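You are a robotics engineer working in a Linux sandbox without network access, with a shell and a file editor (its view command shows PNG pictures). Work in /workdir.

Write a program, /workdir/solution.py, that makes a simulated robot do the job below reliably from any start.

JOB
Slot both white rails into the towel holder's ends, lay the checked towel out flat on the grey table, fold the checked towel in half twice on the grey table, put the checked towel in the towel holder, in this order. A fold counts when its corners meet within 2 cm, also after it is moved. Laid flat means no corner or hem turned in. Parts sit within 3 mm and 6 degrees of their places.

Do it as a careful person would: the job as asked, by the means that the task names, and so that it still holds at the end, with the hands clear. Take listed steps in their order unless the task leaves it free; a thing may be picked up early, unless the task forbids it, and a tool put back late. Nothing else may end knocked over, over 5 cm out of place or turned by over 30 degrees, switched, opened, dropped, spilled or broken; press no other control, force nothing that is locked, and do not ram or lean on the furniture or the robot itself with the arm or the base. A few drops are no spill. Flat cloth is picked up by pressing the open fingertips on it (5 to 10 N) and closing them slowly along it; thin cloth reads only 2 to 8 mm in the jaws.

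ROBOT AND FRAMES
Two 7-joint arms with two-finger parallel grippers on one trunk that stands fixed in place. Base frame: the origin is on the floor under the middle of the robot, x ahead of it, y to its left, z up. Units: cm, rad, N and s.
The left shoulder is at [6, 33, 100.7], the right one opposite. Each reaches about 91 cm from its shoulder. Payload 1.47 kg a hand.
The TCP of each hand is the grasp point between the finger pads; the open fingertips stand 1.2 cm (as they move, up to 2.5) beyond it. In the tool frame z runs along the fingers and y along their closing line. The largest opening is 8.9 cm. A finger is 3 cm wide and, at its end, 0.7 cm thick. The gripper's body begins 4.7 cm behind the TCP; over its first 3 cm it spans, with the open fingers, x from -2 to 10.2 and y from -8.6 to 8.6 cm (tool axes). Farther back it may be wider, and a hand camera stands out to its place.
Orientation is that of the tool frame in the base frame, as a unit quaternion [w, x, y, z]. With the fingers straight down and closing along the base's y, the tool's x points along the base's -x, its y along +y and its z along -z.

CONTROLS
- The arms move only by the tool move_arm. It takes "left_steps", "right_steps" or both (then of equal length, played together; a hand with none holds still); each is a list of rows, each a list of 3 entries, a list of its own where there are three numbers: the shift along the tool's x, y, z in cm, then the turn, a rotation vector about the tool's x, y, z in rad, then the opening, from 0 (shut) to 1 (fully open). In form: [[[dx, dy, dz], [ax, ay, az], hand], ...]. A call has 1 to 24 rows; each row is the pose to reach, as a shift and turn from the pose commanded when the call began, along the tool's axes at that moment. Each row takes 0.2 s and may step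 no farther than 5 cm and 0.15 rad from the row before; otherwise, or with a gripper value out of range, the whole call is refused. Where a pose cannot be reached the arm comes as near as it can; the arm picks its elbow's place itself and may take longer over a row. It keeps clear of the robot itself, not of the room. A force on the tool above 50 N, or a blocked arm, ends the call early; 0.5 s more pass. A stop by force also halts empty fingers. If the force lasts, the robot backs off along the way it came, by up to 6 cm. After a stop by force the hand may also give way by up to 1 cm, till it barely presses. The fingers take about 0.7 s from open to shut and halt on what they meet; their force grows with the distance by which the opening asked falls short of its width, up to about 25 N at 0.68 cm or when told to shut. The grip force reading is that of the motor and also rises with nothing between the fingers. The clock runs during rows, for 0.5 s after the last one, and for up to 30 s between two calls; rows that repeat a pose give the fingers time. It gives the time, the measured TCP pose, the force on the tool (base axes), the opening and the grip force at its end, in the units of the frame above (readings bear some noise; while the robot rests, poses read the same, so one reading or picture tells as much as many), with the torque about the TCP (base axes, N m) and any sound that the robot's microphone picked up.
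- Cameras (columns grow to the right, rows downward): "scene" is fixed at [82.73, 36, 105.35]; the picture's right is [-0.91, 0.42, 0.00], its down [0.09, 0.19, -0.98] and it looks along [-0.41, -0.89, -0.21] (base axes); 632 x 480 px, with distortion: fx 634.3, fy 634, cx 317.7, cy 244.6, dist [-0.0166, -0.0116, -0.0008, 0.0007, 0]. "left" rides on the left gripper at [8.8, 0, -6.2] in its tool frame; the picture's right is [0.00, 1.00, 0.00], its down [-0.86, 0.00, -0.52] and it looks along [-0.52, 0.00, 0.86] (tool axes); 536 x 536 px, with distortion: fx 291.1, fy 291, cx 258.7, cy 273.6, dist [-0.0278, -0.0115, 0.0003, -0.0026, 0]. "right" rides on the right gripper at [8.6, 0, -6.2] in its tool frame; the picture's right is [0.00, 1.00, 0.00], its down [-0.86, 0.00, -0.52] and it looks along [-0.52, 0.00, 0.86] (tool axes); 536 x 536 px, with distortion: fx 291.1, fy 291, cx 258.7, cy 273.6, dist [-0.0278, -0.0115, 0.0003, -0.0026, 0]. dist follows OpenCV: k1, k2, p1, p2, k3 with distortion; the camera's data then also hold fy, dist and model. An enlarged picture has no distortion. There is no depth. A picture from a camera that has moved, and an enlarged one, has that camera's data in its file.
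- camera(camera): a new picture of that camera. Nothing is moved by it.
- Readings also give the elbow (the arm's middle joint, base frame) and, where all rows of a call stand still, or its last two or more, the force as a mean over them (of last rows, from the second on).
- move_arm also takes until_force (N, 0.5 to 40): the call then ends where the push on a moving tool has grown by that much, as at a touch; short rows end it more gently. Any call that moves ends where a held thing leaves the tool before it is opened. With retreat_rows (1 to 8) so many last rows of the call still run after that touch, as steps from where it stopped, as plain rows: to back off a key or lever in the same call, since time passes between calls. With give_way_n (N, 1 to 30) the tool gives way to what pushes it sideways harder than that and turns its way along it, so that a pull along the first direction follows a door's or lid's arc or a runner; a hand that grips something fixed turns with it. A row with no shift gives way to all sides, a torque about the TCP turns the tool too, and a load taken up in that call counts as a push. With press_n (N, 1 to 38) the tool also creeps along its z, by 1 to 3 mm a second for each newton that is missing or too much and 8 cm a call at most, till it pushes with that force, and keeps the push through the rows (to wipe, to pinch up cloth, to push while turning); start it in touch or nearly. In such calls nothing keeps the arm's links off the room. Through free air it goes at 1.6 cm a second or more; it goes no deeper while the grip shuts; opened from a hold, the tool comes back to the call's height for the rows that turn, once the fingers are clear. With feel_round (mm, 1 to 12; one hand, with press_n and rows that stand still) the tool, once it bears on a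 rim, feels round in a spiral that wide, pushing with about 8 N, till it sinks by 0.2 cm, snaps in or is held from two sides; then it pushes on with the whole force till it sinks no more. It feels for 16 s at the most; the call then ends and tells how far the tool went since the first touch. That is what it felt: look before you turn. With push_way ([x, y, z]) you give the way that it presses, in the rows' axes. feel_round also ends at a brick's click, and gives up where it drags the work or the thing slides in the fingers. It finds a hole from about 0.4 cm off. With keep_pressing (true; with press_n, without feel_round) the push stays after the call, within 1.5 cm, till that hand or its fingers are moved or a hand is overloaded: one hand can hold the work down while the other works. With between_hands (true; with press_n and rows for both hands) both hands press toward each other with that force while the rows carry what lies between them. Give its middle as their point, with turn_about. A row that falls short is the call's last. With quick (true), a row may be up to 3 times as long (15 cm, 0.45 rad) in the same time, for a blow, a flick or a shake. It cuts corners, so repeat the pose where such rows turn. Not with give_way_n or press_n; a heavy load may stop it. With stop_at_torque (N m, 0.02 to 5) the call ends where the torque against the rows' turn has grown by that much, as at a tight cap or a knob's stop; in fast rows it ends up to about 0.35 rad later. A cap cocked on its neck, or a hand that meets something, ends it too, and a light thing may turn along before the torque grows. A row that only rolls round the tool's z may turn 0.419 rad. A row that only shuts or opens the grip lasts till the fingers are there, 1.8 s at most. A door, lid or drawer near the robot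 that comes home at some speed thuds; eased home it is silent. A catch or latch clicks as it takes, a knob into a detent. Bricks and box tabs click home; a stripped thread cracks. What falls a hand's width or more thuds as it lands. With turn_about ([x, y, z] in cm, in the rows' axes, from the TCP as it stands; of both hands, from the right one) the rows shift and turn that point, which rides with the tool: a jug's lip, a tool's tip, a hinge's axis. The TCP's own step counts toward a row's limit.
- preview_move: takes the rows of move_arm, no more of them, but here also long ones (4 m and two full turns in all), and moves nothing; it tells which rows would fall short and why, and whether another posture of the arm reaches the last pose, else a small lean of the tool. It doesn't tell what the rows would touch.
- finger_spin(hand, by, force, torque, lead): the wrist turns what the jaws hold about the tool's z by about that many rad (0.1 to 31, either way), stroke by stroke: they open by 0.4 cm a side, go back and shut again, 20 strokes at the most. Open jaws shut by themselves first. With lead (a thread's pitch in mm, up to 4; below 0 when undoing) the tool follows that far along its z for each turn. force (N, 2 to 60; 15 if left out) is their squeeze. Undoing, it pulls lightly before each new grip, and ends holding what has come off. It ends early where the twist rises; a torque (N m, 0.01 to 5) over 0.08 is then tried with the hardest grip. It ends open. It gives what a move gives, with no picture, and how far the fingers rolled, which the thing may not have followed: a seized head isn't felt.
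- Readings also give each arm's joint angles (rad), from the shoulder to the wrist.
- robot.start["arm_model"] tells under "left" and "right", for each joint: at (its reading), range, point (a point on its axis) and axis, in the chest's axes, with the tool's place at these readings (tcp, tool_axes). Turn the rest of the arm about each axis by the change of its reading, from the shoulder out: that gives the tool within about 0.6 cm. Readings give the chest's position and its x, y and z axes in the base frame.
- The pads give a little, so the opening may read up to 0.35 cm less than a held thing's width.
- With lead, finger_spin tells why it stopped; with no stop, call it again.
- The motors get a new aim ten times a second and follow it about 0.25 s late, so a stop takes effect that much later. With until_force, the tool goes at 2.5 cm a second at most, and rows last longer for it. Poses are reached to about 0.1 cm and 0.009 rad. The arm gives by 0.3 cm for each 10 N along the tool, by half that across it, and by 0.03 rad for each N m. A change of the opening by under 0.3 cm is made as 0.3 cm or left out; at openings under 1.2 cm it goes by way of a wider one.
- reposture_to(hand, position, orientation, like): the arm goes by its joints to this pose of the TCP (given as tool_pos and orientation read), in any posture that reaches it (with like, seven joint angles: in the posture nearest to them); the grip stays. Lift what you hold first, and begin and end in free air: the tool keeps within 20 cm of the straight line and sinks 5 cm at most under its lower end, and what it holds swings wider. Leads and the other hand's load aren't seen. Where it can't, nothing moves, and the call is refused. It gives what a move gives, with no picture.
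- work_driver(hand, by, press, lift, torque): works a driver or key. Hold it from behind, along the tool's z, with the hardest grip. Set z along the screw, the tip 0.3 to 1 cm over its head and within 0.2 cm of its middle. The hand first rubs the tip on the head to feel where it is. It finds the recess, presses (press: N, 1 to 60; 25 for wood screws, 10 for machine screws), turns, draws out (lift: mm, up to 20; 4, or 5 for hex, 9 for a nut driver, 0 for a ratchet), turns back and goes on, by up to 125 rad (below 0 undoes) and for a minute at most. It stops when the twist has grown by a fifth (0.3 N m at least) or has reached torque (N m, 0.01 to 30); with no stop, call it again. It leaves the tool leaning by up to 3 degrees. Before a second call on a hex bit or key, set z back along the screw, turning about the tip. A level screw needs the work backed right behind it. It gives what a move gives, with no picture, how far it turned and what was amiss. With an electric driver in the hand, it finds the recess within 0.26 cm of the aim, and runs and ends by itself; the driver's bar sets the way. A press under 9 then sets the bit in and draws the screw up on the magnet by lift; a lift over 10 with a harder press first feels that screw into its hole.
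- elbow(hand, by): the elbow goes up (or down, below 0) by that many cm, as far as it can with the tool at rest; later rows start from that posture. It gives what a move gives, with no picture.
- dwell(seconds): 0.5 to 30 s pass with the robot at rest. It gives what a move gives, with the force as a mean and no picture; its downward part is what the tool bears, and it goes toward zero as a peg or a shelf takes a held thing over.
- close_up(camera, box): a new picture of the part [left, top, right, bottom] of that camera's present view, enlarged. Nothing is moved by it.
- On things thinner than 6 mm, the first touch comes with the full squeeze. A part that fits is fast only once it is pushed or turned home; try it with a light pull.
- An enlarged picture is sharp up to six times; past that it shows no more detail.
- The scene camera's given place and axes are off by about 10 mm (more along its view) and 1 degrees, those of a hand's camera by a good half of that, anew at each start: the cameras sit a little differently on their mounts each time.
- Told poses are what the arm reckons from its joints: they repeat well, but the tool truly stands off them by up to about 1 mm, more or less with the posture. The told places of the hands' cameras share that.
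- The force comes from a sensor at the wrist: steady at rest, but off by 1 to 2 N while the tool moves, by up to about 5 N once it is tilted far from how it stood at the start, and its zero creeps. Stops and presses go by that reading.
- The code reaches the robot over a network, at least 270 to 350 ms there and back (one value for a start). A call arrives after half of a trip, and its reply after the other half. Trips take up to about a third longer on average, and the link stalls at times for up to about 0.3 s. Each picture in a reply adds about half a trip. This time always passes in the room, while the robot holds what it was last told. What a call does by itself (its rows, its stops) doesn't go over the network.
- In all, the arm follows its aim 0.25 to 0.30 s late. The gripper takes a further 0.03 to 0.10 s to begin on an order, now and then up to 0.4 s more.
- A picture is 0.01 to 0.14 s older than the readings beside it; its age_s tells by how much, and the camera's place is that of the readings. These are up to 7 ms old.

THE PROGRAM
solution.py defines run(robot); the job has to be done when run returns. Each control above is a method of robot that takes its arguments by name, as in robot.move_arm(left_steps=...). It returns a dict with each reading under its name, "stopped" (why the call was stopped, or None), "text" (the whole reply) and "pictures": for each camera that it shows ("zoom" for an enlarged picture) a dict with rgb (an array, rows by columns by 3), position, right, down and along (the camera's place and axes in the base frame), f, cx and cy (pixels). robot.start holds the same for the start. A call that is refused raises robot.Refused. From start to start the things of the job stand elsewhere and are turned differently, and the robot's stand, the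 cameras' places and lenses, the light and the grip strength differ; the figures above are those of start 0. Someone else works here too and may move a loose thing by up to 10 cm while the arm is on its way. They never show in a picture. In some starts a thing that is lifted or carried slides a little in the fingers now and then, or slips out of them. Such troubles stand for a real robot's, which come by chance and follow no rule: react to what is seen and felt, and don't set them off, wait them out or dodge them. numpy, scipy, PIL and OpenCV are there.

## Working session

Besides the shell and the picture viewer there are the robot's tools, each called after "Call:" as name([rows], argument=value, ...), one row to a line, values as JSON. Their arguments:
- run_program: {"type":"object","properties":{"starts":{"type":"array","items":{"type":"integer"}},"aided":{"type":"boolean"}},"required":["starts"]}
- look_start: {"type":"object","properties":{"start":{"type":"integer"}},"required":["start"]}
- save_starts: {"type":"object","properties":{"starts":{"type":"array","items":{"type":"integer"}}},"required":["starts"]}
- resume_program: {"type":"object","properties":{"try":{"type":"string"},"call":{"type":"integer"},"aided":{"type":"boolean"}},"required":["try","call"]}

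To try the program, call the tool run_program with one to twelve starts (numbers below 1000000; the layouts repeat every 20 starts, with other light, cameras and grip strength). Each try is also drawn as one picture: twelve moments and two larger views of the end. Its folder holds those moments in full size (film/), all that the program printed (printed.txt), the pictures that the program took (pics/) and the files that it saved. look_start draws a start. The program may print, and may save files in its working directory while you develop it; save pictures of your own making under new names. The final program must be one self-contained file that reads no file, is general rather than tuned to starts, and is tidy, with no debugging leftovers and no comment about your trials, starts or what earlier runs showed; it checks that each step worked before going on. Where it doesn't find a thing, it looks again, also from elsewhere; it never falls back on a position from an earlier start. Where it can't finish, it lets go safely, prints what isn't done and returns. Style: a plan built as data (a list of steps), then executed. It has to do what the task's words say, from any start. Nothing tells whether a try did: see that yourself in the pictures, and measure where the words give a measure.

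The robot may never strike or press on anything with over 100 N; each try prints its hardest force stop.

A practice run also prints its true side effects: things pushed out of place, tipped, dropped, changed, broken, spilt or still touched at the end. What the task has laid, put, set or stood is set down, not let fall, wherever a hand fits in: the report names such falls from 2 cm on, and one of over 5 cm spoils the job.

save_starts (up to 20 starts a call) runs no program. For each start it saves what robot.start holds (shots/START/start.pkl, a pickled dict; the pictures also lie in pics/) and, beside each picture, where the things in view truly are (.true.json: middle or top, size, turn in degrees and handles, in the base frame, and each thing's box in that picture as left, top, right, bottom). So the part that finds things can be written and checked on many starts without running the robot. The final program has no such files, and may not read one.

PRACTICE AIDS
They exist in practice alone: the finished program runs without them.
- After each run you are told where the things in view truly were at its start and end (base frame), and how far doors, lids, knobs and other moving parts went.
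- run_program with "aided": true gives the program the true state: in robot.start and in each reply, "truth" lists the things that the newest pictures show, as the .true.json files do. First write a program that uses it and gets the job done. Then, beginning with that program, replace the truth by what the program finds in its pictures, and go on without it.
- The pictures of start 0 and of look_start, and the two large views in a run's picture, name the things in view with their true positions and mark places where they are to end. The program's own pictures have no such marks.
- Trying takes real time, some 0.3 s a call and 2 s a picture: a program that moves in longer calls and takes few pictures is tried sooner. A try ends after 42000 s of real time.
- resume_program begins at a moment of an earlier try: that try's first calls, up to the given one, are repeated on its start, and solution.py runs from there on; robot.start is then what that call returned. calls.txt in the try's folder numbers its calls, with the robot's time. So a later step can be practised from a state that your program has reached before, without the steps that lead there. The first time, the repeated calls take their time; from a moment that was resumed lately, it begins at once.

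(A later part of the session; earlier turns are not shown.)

```bash
cd /workdir; cat src/60_towel.py
```

```text
# ---------------------------------------------------------------- spreading the towel

SIDE = {"left": 1, "right": -1}
PRESS = 7.0
PINCH_GAP, PINCH_DEPTH, PINCH_INSET = 4.3, 4.1, 1.7
CORNER_DEPTH = {"left": 3.3, "right": PINCH_DEPTH}
HOVER_Z = TABLE_Z + 9
CORNER_DROP, HEM_DROP = 52.0, 47.0
CLOSEST_LOW, CLOSEST_HIGH, UPRIGHT_REACH = 22.0, 13.0, 70.5
EASY_TWIST, SWING_ROWS = 1.7, 6
CAMERAS_INWARD = {"left": PI / 2, "right": 3 * PI / 2}
Needs = collections.namedtuple("Needs", "turns zones spans")
LANE = Needs((-0.05, 0.55), (("anything", 7, (24, 24, 17, 17)), ("tall things", 3, (9, 33, 21, 21))),
             ((SHOULDER["left"], (22, 12), 46, 74), (SHOULDER["right"], (22, -12), 46, 74)))


class TowelHands:
    """The ways in which the hands take cloth up and let it go. turns holds each hand's yaw against the way ahead."""

    def __init__(self, arms):
        self.arms = arms
        self.turns = dict.fromkeys(HANDS, PI)

    def pair(self, spot, half, height, lean=0.0, gap=0.0):
        """Both hands side by side across a spot, their fingertips so high over the table and leant so far ahead."""
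        return {hand: fingertips_at(hand, at_height(spot.at(0, SIDE[hand] * half), TABLE_Z + height),
                                    spot.angle + self.turns[hand], gap, lean * heading(spot.angle)) for hand in HANDS}

    def work_jaws(self, hands, gaps, **options):
        """Takes the jaws through these openings; opening jaws keep their tips at one height."""
        start = {hand: (self.arms.pos(hand), self.arms.axes(hand)) for hand in hands}
        self.arms.play([{hand: (pos + axes[:, 2] * max(tip_length(gaps[0]) - tip_length(gap), 0), axes, gap)
                         for hand, (pos, axes) in start.items()} for gap in gaps], **options)

    def pinch(self, places, gap, least=0.17, **descent):
        """Presses the open fingertips on the cloth and closes them along it. places maps hands to a point and a yaw."""
        def over(z):
            return {hand: fingertips_at(hand, at_height(point, z), yaw, gap) for hand, (point, yaw) in places.items()}

        arms = self.arms
        arms.go(over(HOVER_Z), rest=1)
        arms.go(over(TABLE_Z + 0.4), step=1.2, **descent)
        self.work_jaws(places, [gap, *np.linspace(gap, 1.4, 6), 0.0], press_n=PRESS)
        log("pinch", [(hand, arms.fingertips(hand), arms.width(hand), arms.force(hand)[2], arms.here(hand).lean) for hand in places])
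        if min(arms.width(hand) for hand in places) < least:
            self.work_jaws(places, [0.0, *np.linspace(1.4, gap, 6), gap], press_n=PRESS)
            self.raise_hands(places, HOVER_Z)
            raise Missed("a pinch caught too little cloth")
        arms.holding |= set(places)

    def move(self, *legs, **options):
        """Moves with cloth in the jaws, and makes sure that it is still there."""
        whole_way = self.arms.go(*legs, **options)
        log("  moved", self.arms.readings["t"], [(hand, self.arms.fingertips(hand), self.arms.width(hand)) for hand in sorted(self.arms.holding)])
        if any(self.arms.width(hand) < 0.07 for hand in self.arms.holding):
            raise Slipped("the towel has left the jaws")
        return whole_way

    def release(self, hands):
        self.arms.holding -= set(hands)
        self.arms.go({hand: self.arms.shifted(hand, 0, PINCH_GAP) for hand in hands})
        self.raise_hands(hands)

    def withdraw(self, hands, gap=1.5, back=4.0):
        """Opens the jaws a little and draws the fingers back along their length."""
        arms = self.arms
        arms.holding -= set(hands)
        arms.go({hand: arms.shifted(hand, 0, gap) for hand in hands})
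        with contextlib.suppress(OutOfReach):
            arms.go({hand: arms.shifted(hand, -back * arms.axes(hand)[:, 2]) for hand in hands}, step=1)

    def raise_hands(self, hands, z=HOVER_Z + 6):
        arms = self.arms
        arms.go({hand: arms.shifted(hand, np.array([0, 0, max(0.0, z - arms.fingertips(hand)[2])])) for hand in hands})

    def swing(self, stroke):
        """Swings the hanging towel by this stroke and back at its own pace, so that corners caught in its folds fall out."""
        start = {hand: (self.arms.pos(hand), self.arms.axes(hand)) for hand in self.arms.holding}
        self.arms.play([{hand: (pos + at_height(stroke * (1 - math.cos(phase)) / 2, 0), axes, 0.0) for hand, (pos, axes) in start.items()}
                        for phase in np.arange(1, 3 * SWING_ROWS + 1) * 2 * PI / SWING_ROWS], quick=True)
        self.arms.call("dwell", seconds=1.0)


class Spreader(TowelHands):
    """Finds the towel, opens it out and lays it flat."""

    def __init__(self, arms, eye):
        super().__init__(arms)
        self.eye = eye
        self.holder = self.table = self.lane = self.where = self.cloth = self.half = None
        self.strung_out = False

    def survey(self, holder):
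        """Finds the towel and the free part of the table, and chooses the lane in which it is to lie."""
        middle = np.array([52.0, holder.centre[1] + 40])
        views = [self.eye.look(middle + [0, aside], 55) for aside in (-10, 14)]
        self.holder, self.table = holder, Table(views, middle, holder)
        self.lane = next(self.table.spots(*LANE))
        self.where = self.lane.centre

    def observe(self, distance=46, z=CLOTH_Z):
        """The whole towel as seen from above; it is looked for all round where it was last."""
        self.arms.go({"left": PARKED["left"]})
        others = [self.lane.centre, self.holder.centre[:2], self.lane.at(-10, 25), self.lane.at(20), self.lane.at(-20)]
        for _ in range(8):
            try:
                view = self.eye.look(self.where, distance)
                cloth = Cloth(view, self.where, z)
                dump("cloth", (view, self.where))
            except Trouble:
                if not others:
                    raise
                self.where, distance = others.pop(0), 55
                continue
            self.where = cloth.centre
            if cloth.whole:
                self.cloth = cloth
                log("cloth", cloth.centre, cloth.area, [round(c.flaw, 1) for c in cloth.corners()[:4]])
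                return cloth
            distance = min(distance + 5, 58)
        raise Trouble("the towel could not be brought into view")

    def glance(self, point, height):
        """The towel near a point, seen from the right while the left hand holds it."""
        self.arms.go({"right": fingertips_at("right", at_height(point + [0, -2], TABLE_Z + height), PI / 2, FULL_GAP)}, rest=1)
        view = self.eye.snap()
        dump("cloth", (view, point))
        truth()
        return Cloth(view, point)

    def corner_grips(self, hand, corner, extra):
        """The ways to pinch a corner, each a cost, a point, a yaw and the turn that then points the cloth at the other hand.

        The jaws close along an edge, as the weave runs.
        """
        lane, lead = self.lane, corner.inward
        if hand == "right":
            lead = max([lead, *corner.edges], key=lambda way: way @ (self.arms.fingertips("left")[:2] - corner.tip))
        for (along, across), half_turns in itertools.product((corner.edges, corner.edges[::-1]), (0, 1)):
            point = corner.tip + (CORNER_DEPTH[hand] + extra / 2) * along + (PINCH_INSET + extra) * across
            yaw = nearest_turn(angle_of(along) - PI / 2 + half_turns * PI, easy_yaw(hand, point), 2 * PI)
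            aim = fingertips_at(hand, at_height(point, TABLE_Z), yaw, PINCH_GAP)
            tight = 1 - self.table.room(Spot(point, yaw).border(10.5, 4, 7.5, 7.5), "tall things").min()
            far = stretch(hand, aim.pos, orientation(yaw, aim.lean)) - WRIST_RANGE
            easy = easy_yaw(hand, lane.at(-8, SIDE[hand] * 14))
            wanted = nearest_turn(yaw + lane.angle - SIDE[hand] * PI / 2 - angle_of(lead), easy if hand == "left" else yaw, 2 * PI)
            held = np.clip(wanted, easy - EASY_TWIST, easy + EASY_TWIST)
            yield (0.15 * (yaw - easy_yaw(hand, point))**2 + 12 * abs(aim.lean @ along) +
                   1.5 * aim.lean @ aim.lean + max(tight, 0) + max(far, 0) + max(2 - self.table.room(point), 0) +
                   abs(wanted - held) + 0.3 * abs(along @ lead)), point, yaw, held - lane.angle

    def pinch_corner(self, hand, find_corners, complaint):
        """Pinches the handiest corner that is found; after a miss it looks again and reaches farther in."""
        for extra in (0.0, 0.8, 1.6):
            ways = [(2 * corner.flaw + cost, *way) for corner in find_corners() for cost, *way in self.corner_grips(hand, corner, extra)]
            if not ways:
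                raise Trouble(complaint)
            cost, point, yaw, self.turns[hand] = min(ways, key=lambda way: way[0])
            log("grip", hand, cost, point, yaw, self.turns[hand])
            with contextlib.suppress(Missed):
                return self.pinch({hand: (point, yaw)}, PINCH_GAP)
        raise Trouble("the towel's corner cannot be pinched")

    def tips(self, hand, point, height):
        return {hand: fingertips_at(hand, at_height(point, TABLE_Z + height), self.lane.angle + self.turns[hand], 0.0)}

    def abreast(self, ahead, half, height, lean=0.0):
        """Both hands across the lane. They lean along it, and alike, as far as the reach of either needs."""
        spot, way = self.lane.moved(ahead), heading(self.lane.angle)
        needed = max(lean_to_reach(hand, at_height(spot.at(0, SIDE[hand] * half), TABLE_Z + height + 2.5), way=way) @ way
                     for hand in HANDS)
        return self.pair(spot, half, height, max(lean, min(needed, 0.8)))

    def distances(self, spot, half):
        """How far the hands would be from their shoulders, on either side of a spot."""
        return [np.linalg.norm(spot.at(0, SIDE[hand] * half) - SHOULDER[hand][:2]) for hand in HANDS]

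    def nearest(self, ahead, half, least):
        """The place along the lane, no nearer than ahead, that keeps both hands so far from their shoulders."""
        while min(self.distances(self.lane.moved(ahead), half)) < least:
            ahead += 1
        return ahead

    def fetch(self, cloth):
        """Brings a towel that has fallen in or by the holder back to the lane."""
        arms = self.arms
        points, depth = cloth.chart.points[cloth.mask], ndimage.distance_transform_edt(cloth.mask)[cloth.mask]
        to_rim = abs((abs(self.holder.to_local(at_height(points, TABLE_Z))[:, :2]) - HOLDER_SIZE[:2] / 2).max(1))
        point = points[np.argmax(np.minimum(depth * cloth.chart.cell, 4) + np.minimum(to_rim, 8))]
        self.pinch({"right": (point, closing_yaw("right", point, heading(self.holder.angle)))}, 6.0, until_force=5)
        self.turns["right"] = PI
        self.move({"right": arms.shifted("right", np.array([0, 0, 45]))}, self.tips("right", self.lane.at(-5, -5), 48), step=3)
        self.put_down()

    def heap_corners(self):
        """The corners of the towel as it lies. If it has been strung out, the end that hung lowest is a true one."""
        cloth = self.observe()
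        if (abs(self.holder.to_local(at_height(cloth.centre, TABLE_Z))[:2]) < HOLDER_SIZE[:2] / 2 + 6).all():
            self.fetch(cloth)
            cloth = self.observe()
        self.arms.go({"right": PARKED["right"]})
        corners, tail = cloth.corners(), cloth.tip_toward(-heading(self.lane.angle))
        return corners + [replace(tail, flaw=min(tail.flaw, 0.4) if self.strung_out else 9.0)]

    def take_corner(self):
        self.pinch_corner("left", self.heap_corners, "no corner of the towel is in sight")
        self.strung_out = False

    def swing_by_corner(self, hand):
        middle = self.lane.at(-6)
        stroke = 24 * SIDE[hand] * left_of(outward(hand, middle))
        self.move({hand: self.arms.shifted(hand, np.array([0, 0, 12]))}, self.tips(hand, middle - stroke / 2, CORNER_DROP + 5), step=3, rest=1)
        self.swing(stroke)

    def take_diagonal(self):
        """Hangs the towel from the left hand, brushes its lowest corner along the table and takes that with the right."""
        line = Spot(self.lane.at(-9, -3), self.lane.angle + 1.1).moved(26)
        self.swing_by_corner("left")
        self.move(self.tips("left", line.at(-39), CORNER_DROP + 4), step=2.5, rest=3)
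        self.move(self.tips("left", line.at(-37), CORNER_DROP), self.tips("left", line.at(-21), CORNER_DROP - 6),
                  self.tips("left", line.centre, 28), step=2.5)

        def tail():
            corner = self.glance(line.at(-28), 22).tip_toward(-heading(line.angle))
            log("tail", corner.tip, corner.flaw, np.linalg.norm(corner.tip - line.centre))
            return [corner] if np.linalg.norm(corner.tip - line.centre) > 22 else []

        self.pinch_corner("right", tail, "the towel does not hang from a corner")

    def tauten(self, spot):
        """Draws the hands apart till the cloth between them pulls; gives half of a span that is just short of that."""
        self.move({"right": self.arms.shifted("right", np.array([0, 0, 8]))}, self.pair(spot, 11.3, 32), step=3)
        self.move(self.pair(spot, 26, 32), step=0.5, until_force=4)
        span = np.linalg.norm(self.arms.fingertips("left") - self.arms.fingertips("right"))
        log("taut", span, self.arms.force("left"), self.arms.force("right"))
        return span / 2 - 0.5

    def lay_flaps(self, spot):
        """Lays the two corners that hang between the hands on the table, and frees the right hand."""
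        line = spot.moved(0, self.half - 24.5)
        self.move(self.pair(line.moved(9), self.half, 30), step=2, rest=3)
        self.move(*[self.pair(line.moved(ahead), self.half, height) for ahead, height in ((7, 27), (-3, 22), (-14, 11))], step=2.5)
        self.move({**self.tips("left", spot.at(-13, 24), 11), **self.tips("right", spot.at(-15, -11), 2)}, step=2.5)
        self.release(["right"])

    def take_hem(self):
        """Stretches the diagonal, and then trades the right hand's corner for the one next to the left hand's."""
        spot = self.lane.moved(self.nearest(-21, 11, CLOSEST_LOW) + 15)

        def next_corner():
            corners = self.glance(spot.at(4, 3), 30).corners()
            log("flaps", [(np.round(spot.locate(c.tip), 1), c.flaw) for c in corners[:5]])
            return [corner for corner in corners if corner.flaw < 2.3 and np.linalg.norm(corner.tip - spot.at(2, 9)) < 9]

        self.half = self.tauten(spot)
        if self.half > TOWEL_WIDTH / 2:
            self.lay_flaps(spot)
            self.pinch_corner("right", next_corner, "no corner lies next to the held one")
            self.half = self.tauten(spot)
        if self.half > TOWEL_WIDTH / 2:
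            raise Trouble("the corners in hand do not end one hem")

    def hang(self):
        """Lifts the towel clear by both hands and swings it out."""
        self.move(self.abreast(self.nearest(-24, self.half, CLOSEST_LOW) + 14, self.half, HEM_DROP + 1), step=3, rest=1)
        self.swing(-14 * heading(self.lane.angle))

    def lay_back(self):
        """Lays the towel down toward the robot, so that its free hem lies open; the rest piles up at the lane's near end."""
        half, lane = self.half, self.lane
        self.hang()
        start = self.farthest(half, 73)
        run = min(start - 17 - self.nearest(-26, half, CLOSEST_LOW), 36)
        path = [(start - 3, 43.5), (start - 17, 38), (start - 17 - run, 38 - run), (start - 17 - run + min(36 - run, 6), 2)]
        self.move(self.abreast(start, half, HEM_DROP - 1), step=2.5, rest=3)
        self.move(*[self.abreast(ahead, half, height) for ahead, height in path], step=2.5)
        self.release(HANDS)
        self.where = lane.at(start - 15 - run / 2)

    def on_table(self, spot, half, height, gap):
        """Both hands low beside a spot, leant along its direction as far as the reach of either needs."""
        way = heading(spot.angle)
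        needed = max(lean_to_reach(hand, at_height(spot.at(0, SIDE[hand] * half), TABLE_Z + 2.5), way=way) @ way for hand in HANDS)
        return self.pair(spot, half, height, needed, gap)

    def slide(self, spot, stops):
        """Presses both hands on the cloth and takes them through the stops, each a distance ahead and an opening."""
        legs = [self.on_table(spot.moved(ahead), self.half, 0.1, gap) for ahead, gap in stops]
        self.arms.holding.clear()
        self.arms.play([{hand: (aim.pos, orientation(aim.yaw, aim.lean), aim.gap) for hand, aim in leg.items()} for leg in legs], press_n=PRESS)
        log("slid", [(hand, self.arms.fingertips(hand), self.arms.force(hand), self.arms.here(hand).lean) for hand in HANDS])

    def farthest(self, half, reach):
        """The last place along the lane that keeps both hands within this reach of their shoulders."""
        return max(ahead for ahead in range(-20, 27) if max(self.distances(self.lane.moved(ahead), half)) < reach)

    def lay_away(self):
        """Lays the towel down away from the robot, brushes the held hem outward, spreads it and draws the towel straight."""
        half, lane = self.half, self.lane
        start = self.nearest(-33, half, CLOSEST_HIGH)
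        rest = min(self.farthest(half, UPRIGHT_REACH - 3), max(start + 45, 13))
        pull = max(TOWEL_LENGTH / 2 - PINCH_DEPTH - rest, 7.5)
        self.move(self.abreast(start, half, 45), step=2, rest=3)
        self.move(self.abreast(start + 2, half, 42), self.abreast(start + 14, half, 36.5), self.abreast(rest + 3, half, 4, 0.45), step=2.5)
        self.move(self.abreast(rest + 0.5, half, 1.2, 0.3), self.abreast(rest, half, 0.4), step=0.8)
        truth('scene')
        self.slide(lane.moved(rest), [(0, 0.0)] * 3 + [(gap / 2, gap) for gap in np.linspace(1.4, PINCH_GAP, 6)] +
                   [(ahead, PINCH_GAP) for ahead in np.linspace(PINCH_GAP / 2, pull, 14)])
        truth('scene')
        self.raise_hands(HANDS)
        self.where = lane.at(rest + pull - 19)

    def relay(self, cloth):
        """Takes the towel by its far hem and lays it out. A hem beyond the upright hands' reach is first drawn nearer."""
        hem = cloth.hem_toward(heading(self.lane.angle))
        if hem is None:
            raise Trouble("the towel's far hem does not lie open")
        insets = {hand: PINCH_INSET + 2.7 * (cloth.gap_to(hem.at(0, SIDE[hand] * TOWEL_WIDTH / 2)) > 1.2) for hand in HANDS}
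        spot = hem.moved(-PINCH_DEPTH, (insets["right"] - insets["left"]) / 2)
        self.half, self.turns = (TOWEL_WIDTH - sum(insets.values())) / 2, dict(CAMERAS_INWARD)
        beyond = max(self.distances(spot, self.half)) - UPRIGHT_REACH
        log("relay", hem.centre, hem.angle, insets, beyond)
        self.arms.go(self.pair(spot.moved(-5), self.half + 2, 20, gap=PINCH_GAP))
        if beyond > 0:
            self.arms.go(self.on_table(spot.moved(-3), self.half, 5, PINCH_GAP), rest=1)
            self.arms.go(self.on_table(spot.moved(-3), self.half, 0.4, PINCH_GAP), step=1.2)
            self.slide(spot.moved(-3), [(ahead, PINCH_GAP) for ahead in [0, 0, *np.linspace(0, -1.1 * beyond - 3, 20)]])
            self.raise_hands(HANDS)
            return
        self.pinch({hand: (spot.at(0, SIDE[hand] * self.half), spot.angle + self.turns[hand]) for hand in HANDS}, PINCH_GAP)
        self.half -= 0.2
        self.move(self.pair(spot.moved(-5), self.half, 12), step=3)
        self.hang()
        self.lay_away()

    def is_flat(self, cloth):
        corners, stray = cloth.quadrangle()
        sides = np.linalg.norm(corners - np.roll(corners, -1, 0), axis=1)
        log("flat?", sides, stray, [cloth.gap_to(corner) for corner in corners], corners.ravel())
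        return (stray < 1.1 and max(cloth.gap_to(corner) for corner in corners) < 1.1 and
                (abs(sides - [TOWEL_LENGTH + 0.3, TOWEL_WIDTH] * 2) < 1.2).all())

    def lay_flat(self):
        """Lays the towel down again and again, till it is seen to be flat."""
        for _ in range(7):
            cloth = self.observe()
            truth()
            if self.is_flat(cloth):
                return
            with contextlib.suppress(Missed):
                self.relay(cloth)
        raise Trouble("the towel does not come to lie flat")

    def string_out(self, hand):
        """Lays the towel that hangs from this hand along the lane, so that its lowest end lies open."""
        start = self.nearest(-27, 0, CLOSEST_LOW)
        end = max(ahead for ahead in range(-20, 21) if np.linalg.norm(self.lane.at(ahead) - SHOULDER[hand][:2]) < 82)
        self.swing_by_corner(hand)
        self.move(self.tips(hand, self.lane.at(start), CORNER_DROP + 4), step=2.5, rest=3)
        self.move(*[self.tips(hand, self.lane.at(ahead), height)
                    for ahead, height in ((start + 2, CORNER_DROP), (start + 18, CORNER_DROP - 7), (end, 2.5))], step=2.5)
        self.strung_out = True

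    def put_down(self):
        """Frees the hands. If one still holds the towel, it first sets it down in the lane."""
        arms = self.arms
        keepers = [hand for hand in HANDS if hand in arms.holding and arms.width(hand) > 0.07][:1]
        arms.holding = set(keepers)
        others = [hand for hand in HANDS if hand not in keepers]
        self.release(others)
        arms.go({hand: PARKED[hand] for hand in others})
        self.where, self.turns = self.lane.centre, dict.fromkeys(HANDS, PI)
        for hand in keepers:
            tips = arms.fingertips(hand)
            way = np.linspace(tips[:2], self.lane.centre, 20)
            spot = way[np.argmax(np.minimum(self.table.room(way, "tall things") - 13, self.table.room(way) - 3).clip(None, 0))]
            with contextlib.suppress(Slipped):
                if tips[2] < TABLE_Z + 15:
                    self.move(self.tips(hand, spot, 12), self.tips(hand, spot, 2.5), step=2)
                else:
                    self.string_out(hand)
            self.release([hand])
```

```bash
cd /workdir; cat src/00_head.py src/10_arms.py src/20_view.py
```

```text
"""Slot two rails into a towel holder, spread a towel, fold it twice and lay it in the holder.

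Lengths are in cm, angles in rad, forces in N; places are in the robot's base frame.
"""
import collections
import contextlib
import itertools
import math
from dataclasses import dataclass, replace
from functools import partial
from typing import Callable

import cv2
import numpy as np
from scipy import ndimage, optimize
from scipy.spatial.transform import Rotation

PI = math.pi
HANDS = ("left", "right")
TABLE_Z = 74.0


class Trouble(Exception):
    """A step did not go as planned."""


class Slipped(Trouble):
    """A hand has lost what it held."""


class Missed(Trouble):
    """The jaws have shut without what they were to take."""


class OutOfReach(Trouble):
    """An arm has stopped short of its pose."""


def unit(v):
    v = np.asarray(v, float)
    return v / np.linalg.norm(v)


def heading(angle):
    return np.array([math.cos(angle), math.sin(angle)])


def angle_of(v):
    return math.atan2(v[1], v[0])


def left_of(v):
    return np.array([-v[1], v[0]])


def at_height(xy, z):
    xy = np.asarray(xy, float)[..., :2]
    return np.concatenate([xy, np.full(xy.shape[:-1] + (1,), float(z))], axis=-1)


def nearest_turn(angle, near, period=PI):
    """The angle, give or take whole periods, that lies closest to near."""
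    return angle + period * round((near - angle) / period)


def excess(value, least, most):
    """How far a value lies outside a range."""
    return abs(value - np.clip(value, least, most))


def rectangle(centre, angle, length, width):
    along = heading(angle)
    signs = np.array([[1, 1], [-1, 1], [-1, -1], [1, -1]]) / 2
    return np.asarray(centre)[:2] + signs[:, :1] * length * along + signs[:, 1:] * width * left_of(along)


# ---------------------------------------------------------------- arms

SHOULDER = {"left": np.array([6.0, 33.0, 100.7]), "right": np.array([6.0, -33.0, 100.7])}
WRIST_BACK, WRIST_ASIDE, WRIST_RANGE = 24.68, 7.6, 63.8
FULL_GAP, FINGER_WIDTH, FINGER_THICKNESS = 8.89, 3.0, 0.7
ROWS_PER_CALL = 24
ROW_TURN = 0.135


def orientation(yaw, lean=(0.0, 0.0)):
    """Tool axes with the fingers down, turned by yaw and then leant toward the given (x, y).

    At yaw 0 the jaws close along y and the camera is on the robot's side.
    """
    tip = Rotation.from_rotvec([lean[1], -lean[0], 0.0])
    return (tip * Rotation.from_euler("z", yaw)).as_matrix() @ np.diag([-1.0, 1.0, -1.0])


def outward(hand, pos):
    return unit(np.asarray(pos)[:2] - SHOULDER[hand][:2])


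def easy_yaw(hand, pos):
    """The yaw in the middle of the wrist's range."""
    return angle_of(outward(hand, pos)) + PI


def closing_yaw(hand, pos, line):
    """The easier of the two yaws that close the jaws along this line."""
    return nearest_turn(angle_of(line) - PI / 2, easy_yaw(hand, pos))


def stretch(hand, pos, axes):
    """How far the wrist is from the shoulder in this pose."""
    span = np.asarray(pos) - WRIST_BACK * axes[:, 2] - SHOULDER[hand]
    along = span @ axes[:, 2]
    return math.hypot(along, math.sqrt(max(span @ span - along**2, 0.0)) - WRIST_ASIDE)


def lean_to_reach(hand, pos, lean=(0.0, 0.0), way=None, limit=WRIST_RANGE):
    """The given lean, with as little added along way (default: outward) as brings pos into reach."""
    out = outward(hand, pos)
    way = out if way is None else unit(way) * math.copysign(1.0, np.dot(way, out))
    lean = np.asarray(lean, float)
    amounts = np.arange(0.0, 1.8, 0.01)
    spans = []
    for amount in amounts:
        spans.append(stretch(hand, pos, orientation(0.0, lean + amount * way)))
        if spans[-1] <= limit:
            break
    return lean + amounts[int(np.argmin(spans))] * way


def tip_length(gap):
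    """How far the fingertips stand beyond the TCP at this opening."""
    return 2.5 - 0.0155 * gap**2


@dataclass
class Aim:
    """Where a hand is to go. A yaw or gap of None stays as it is."""
    pos: np.ndarray
    yaw: float = None
    gap: float = None
    lean: tuple = (0.0, 0.0)

    @classmethod
    def of(cls, pos, axes):
        fingers = axes[:, 2]
        sideways = np.linalg.norm(fingers[:2])
        lean = fingers[:2] * math.atan2(sideways, -fingers[2]) / max(sideways, 1e-9)
        turn = orientation(0.0, lean).T @ axes
        return cls(pos, -math.atan2(turn[1, 0], turn[0, 0]), None, lean)


def fingertips_at(hand, point, yaw, gap=None, lean=(0.0, 0.0)):
    """The pose that has the fingertips over this point, with their lowest edge at its height.

    Near the table the hand leans for reach across its closing line, so that both fingers stay level.
    """
    pos, length = np.asarray(point, float) + [0, 0, 2.5], tip_length(gap or 0.0)
    half_size = np.array([FINGER_WIDTH / 2, (gap or 0.0) / 2 + FINGER_THICKNESS])
    low = point[2] < TABLE_Z + 10 and abs(heading(yaw) @ outward(hand, pos)) > 0.5
    for _ in range(3):
        full_lean = lean_to_reach(hand, pos, lean, heading(yaw) if low else None)
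        axes = orientation(yaw, full_lean)
        pos = point - length * axes[:, 2] + [0, 0, half_size @ abs(axes[2, :2])]
    return Aim(pos, yaw, gap, full_lean)


PARKED = {"left": Aim(np.array([28.0, 38.0, 108.0]), PI, FULL_GAP),
          "right": Aim(np.array([21.0, -66.0, 108.0]), PI, FULL_GAP)}


class Arms:
    """Moves the hands along straight legs and keeps their latest readings."""

    def __init__(self, robot):
        self.robot = robot
        self.readings = dict(robot.start)
        self.gap = {hand: self.width(hand) for hand in HANDS}
        self.holding = set()

    def call(self, control, **arguments):
        try:
            reply = getattr(self.robot, control)(**arguments)
        except self.robot.Refused as refusal:
            raise Trouble(f"{control} was refused: {refusal}") from refusal
        if control != "preview_move":
            self.readings.update(reply)
        return reply

    def pos(self, hand):
        return np.array(self.readings[hand + "_tool_pos"], float)

    def axes(self, hand):
        w, x, y, z = self.readings[hand + "_orientation"]
        return Rotation.from_quat([x, y, z, w]).as_matrix()

    def width(self, hand):
        return self.readings[hand + "_gripper_width"]

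    def force(self, hand):
        return np.array(self.readings[hand + "_wrist_force"], float)

    def here(self, hand):
        """The present pose as an Aim."""
        aim = Aim.of(self.pos(hand), self.axes(hand))
        roll = self.readings[hand + "_joint angles"][6] * (1 if hand == "left" else -1)
        return replace(aim, yaw=nearest_turn(aim.yaw, easy_yaw(hand, aim.pos) + roll, 2 * PI), gap=self.gap[hand])

    def _frames(self, legs, step):
        """Poses, one for each row, that lead through the legs; a leg maps hands to Aims."""
        last = {hand: self.here(hand) for leg in legs for hand in leg}
        frames = []
        for leg in legs:
            goal = dict(last)
            for hand, aim in leg.items():
                pos = np.asarray(aim.pos, float)
                yaw = last[hand].yaw if aim.yaw is None else aim.yaw
                goal[hand] = Aim(pos, nearest_turn(yaw, easy_yaw(hand, pos), 2 * PI),
                                 last[hand].gap if aim.gap is None else aim.gap, lean_to_reach(hand, pos, aim.lean))
            count = max(max(np.linalg.norm(goal[hand].pos - last[hand].pos) / step,
                            math.hypot(goal[hand].yaw - last[hand].yaw,
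                                       np.linalg.norm(goal[hand].lean - last[hand].lean)) / ROW_TURN, 1)
                        for hand in goal)
            while True:
                part = [{hand: self._between(hand, last[hand], goal[hand], share) for hand in goal}
                        for share in np.linspace(0, 1, math.ceil(count) + 1)]
                turns = [Rotation.from_matrix(a[hand][1].T @ b[hand][1]).magnitude()
                         for a, b in zip(part, part[1:]) for hand in goal]
                if max(turns) <= ROW_TURN or count > 150:
                    break
                count *= 1.15
            frames += part[1:]
            last = goal
        return frames

    @staticmethod
    def _between(hand, start, end, share):
        pos = start.pos + share * (end.pos - start.pos)
        lean = lean_to_reach(hand, pos, start.lean + share * (end.lean - start.lean), limit=WRIST_RANGE + 0.7)
        return pos, orientation(start.yaw + share * (end.yaw - start.yaw), lean), end.gap

    def _rows(self, frames):
        rows = {}
        for hand in frames[0]:
            pos, axes = self.pos(hand), self.axes(hand)
            rows[hand + "_steps"] = [
                [(axes.T @ (p - pos)).tolist(), Rotation.from_matrix(axes.T @ r).as_rotvec().tolist(),
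                 float(np.clip(gap / FULL_GAP, 0, 1))] for p, r, gap in (frame[hand] for frame in frames)]
        return rows

    def play(self, frames, **options):
        """Runs the frames. True if they all ran, False if a touch that was asked for ended them."""
        while frames:
            part, frames = frames[:ROWS_PER_CALL], frames[ROWS_PER_CALL:]
            reply = self.call("move_arm", **self._rows(part), **options)
            self.gap.update({hand: frame[2] for hand, frame in part[-1].items()})
            stopped = reply["stopped"]
            if stopped and "left the tool" in stopped:
                if any(f"{hand} hand" in stopped for hand in self.holding):
                    raise Slipped(stopped)
                away = [sum(np.linalg.norm(f[hand][0] - self.pos(hand)) +
                            10 * np.linalg.norm(f[hand][1] - self.axes(hand)) for hand in f) for f in part]
                frames = part[int(np.argmin(away)):] + frames
            elif stopped and "until_force" in options and "limit" not in stopped:
                return False
            elif stopped:
                raise Trouble(stopped)
            elif "out of reach" in reply["text"]:
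                if any(np.linalg.norm(f[0] - self.pos(hand)) > 1.0 for hand, f in part[-1].items()):
                    raise OutOfReach(next(line for line in reply["text"].splitlines() if "out of reach" in line))
        return True

    def go(self, *legs, step=4.5, rest=0, **options):
        """Moves through the legs, at most step a row, then rests for so many rows."""
        frames = self._frames(legs, step)
        return self.play(frames + frames[-1:] * rest, **options)

    def can_go(self, *legs):
        frames = self._frames(legs, 4.5)
        keep = np.unique(np.linspace(0, len(frames) - 1, ROWS_PER_CALL).round().astype(int))
        return "every row is in reach" in self.call("preview_move", **self._rows([frames[i] for i in keep]))

    def shifted(self, hand, shift, gap=None):
        here = self.here(hand)
        return replace(here, pos=here.pos + shift, gap=gap)

    def fingertips(self, hand):
        return self.pos(hand) + tip_length(self.width(hand)) * self.axes(hand)[:, 2]


# ---------------------------------------------------------------- pictures

LENS = np.array([8.6, 0.0, -6.4])
CLEAR_TILT = 0.27
CLEAR_WAY = np.array([-math.sin(CLEAR_TILT), 0.0, math.cos(CLEAR_TILT)])


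def tone(colours):
    red, green, blue = np.moveaxis(np.log(colours + 4.0), -1, 0)
    return np.stack([red - green, green - blue, green], axis=-1)


class View:
    """A picture of a hand camera. mount (a turn and a shift in the camera's axes) corrects its stated place."""

    def __init__(self, picture, mount, hand_open=True):
        self.hand_open = hand_open
        self.rgb = np.asarray(picture["rgb"])
        self.mount = mount
        self.stated_place = np.array(picture["position"], float)
        self.stated_axes = np.array([picture["right"], picture["down"], picture["along"]], float).T
        self.focal = np.array([picture["f"], picture.get("fy", picture["f"])], float)
        self.middle = np.array([picture["cx"], picture["cy"]], float)
        self.dist = np.array(picture.get("dist", np.zeros(5)), float)
        tones = tone(self.rgb[:int(self.middle[1]):4, ::4].astype(np.float32)).reshape(-1, 3)
        pale = tones[(tones[:, 0] < 0.13) & (abs(tones[:, 1] - 0.1) < 0.17) & (tones[:, 2] > 4.4)]
        self.table_tone = np.median(pale if len(pale) else tones, axis=0)

    def pose(self, mount=None):
        mount = self.mount if mount is None else mount
        return (self.stated_place + self.stated_axes @ mount[3:],
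                self.stated_axes @ Rotation.from_rotvec(mount[:3]).as_matrix())

    def project(self, points, mount=None):
        place, axes = self.pose(mount)
        local = (points - place) @ axes
        x, y = np.moveaxis(np.clip(local[..., :2] / np.maximum(local[..., 2:], 1e-3), -1.3, 1.3), -1, 0)
        k1, k2, p1, p2, k3 = self.dist
        r2 = x * x + y * y
        scale = 1 + r2 * (k1 + r2 * (k2 + r2 * k3))
        bent = np.stack([x * scale + 2 * p1 * x * y + p2 * (r2 + 2 * x * x),
                         y * scale + p1 * (r2 + 2 * y * y) + 2 * p2 * x * y], axis=-1)
        return bent * self.focal + self.middle

    def clear(self, pixels):
        """Which pixels lie inside the picture and beside the hand."""
        height, width = self.rgb.shape[:2]
        x, y = np.moveaxis((pixels - self.middle) / self.focal, -1, 0)
        inside = (pixels > 2).all(-1) & (pixels[..., 0] < width - 3) & (pixels[..., 1] < height - 3)
        beside = abs(x) < 0.27 if self.hand_open else (abs(x) < 0.14) | (abs(x) > 0.42)
        return inside & ((y < 0.13) | (beside & (y < 0.62)))

    def colours(self, pixels):
        pixels = pixels.astype(np.float32)
        return cv2.remap(self.rgb.astype(np.float32), pixels[..., 0], pixels[..., 1], cv2.INTER_LINEAR,
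                         borderMode=cv2.BORDER_REPLICATE)

    def tones(self, points):
        """Redness, yellowness and lightness against the table at a grid of points, and which are in view."""
        pixels = self.project(points)
        return tone(self.colours(pixels)) - self.table_tone, self.clear(pixels)


class Eye:
    """The right hand's camera."""

    def __init__(self, arms):
        self.arms = arms
        self.mount = np.zeros(6)

    def snap(self):
        picture = self.arms.call("camera", camera="right")["pictures"]["right"]
        return View(picture, self.mount, self.arms.width("right") > 8)

    @staticmethod
    def aim_at(target, distance, yaw):
        """A pose that has the target amid the clear part of the picture, as steeply as the arm can."""
        for slant in np.arange(0.0, 1.0, 0.05):
            lean = -CLEAR_TILT * heading(yaw) + slant * outward("right", target)
            axes = orientation(yaw, lean)
            pos = np.asarray(target) - axes @ (distance * CLEAR_WAY + LENS)
            if stretch("right", pos, axes) <= WRIST_RANGE:
                break
        return Aim(pos, yaw, FULL_GAP, lean)

    def look(self, target, distance, yaw=PI / 2):
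        """A picture of the target, from as near to the chosen pose as the arm comes."""
        with contextlib.suppress(OutOfReach):
            self.arms.go({"right": self.aim_at(at_height(target, TABLE_Z), distance, yaw)}, rest=1)
        return self.snap()


class Chart:
    """A square grid over the table, for pictures redrawn as if from straight above. Rows run along x."""

    def __init__(self, centre, half, cell):
        self.cell = cell
        self.origin = np.asarray(centre, float)[:2] - half
        self.size = int(2 * half / cell) + 1
        self.points = self.origin + cell * np.moveaxis(np.indices((self.size, self.size)), 0, -1)

    def draw(self, view, z=TABLE_Z):
        return view.tones(at_height(self.points, z))

    def place(self, pixels):
        """Table coordinates of OpenCV points."""
        return self.origin + self.cell * np.asarray(pixels, float)[..., ::-1]

    def pixel(self, points):
        return ((np.asarray(points, float)[..., :2] - self.origin) / self.cell)[..., ::-1]

    def disc(self, radius):
        size = 2 * max(1, round(radius / self.cell)) + 1
        return cv2.getStructuringElement(cv2.MORPH_ELLIPSE, (size, size))

    def tidy(self, mask, close, clean):
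        """The mask with gaps up to one radius closed and specks up to the other removed."""
        mask = cv2.morphologyEx(mask.astype(np.uint8), cv2.MORPH_CLOSE, self.disc(close))
        return cv2.morphologyEx(mask, cv2.MORPH_OPEN, self.disc(clean)) > 0

    def grown(self, mask, radius):
        return cv2.dilate(mask.astype(np.uint8), self.disc(radius)) > 0

    def patches(self, mask, least_area):
        """The connected parts of a mask, largest first."""
        labels, count = ndimage.label(mask)
        areas = np.bincount(labels.ravel(), minlength=count + 1)[1:] * self.cell**2
        return [labels == k + 1 for k in np.argsort(-areas) if areas[k] >= least_area]

    def box_round(self, mask):
        """Centre, direction of the long side, length and width of the least rectangle round a mask."""
        corners = cv2.boxPoints(cv2.minAreaRect(self.points[mask].astype(np.float32))).astype(float)
        short, long = sorted([corners[1] - corners[0], corners[2] - corners[1]], key=np.linalg.norm)
        return corners.mean(0), angle_of(long), np.linalg.norm(long), np.linalg.norm(short)

    def fill(self, polygon):
        mask = np.zeros((self.size, self.size), np.uint8)
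        cv2.fillPoly(mask, [np.int32(np.round(self.pixel(polygon) * 16))], 1, shift=4)
        return mask > 0
```

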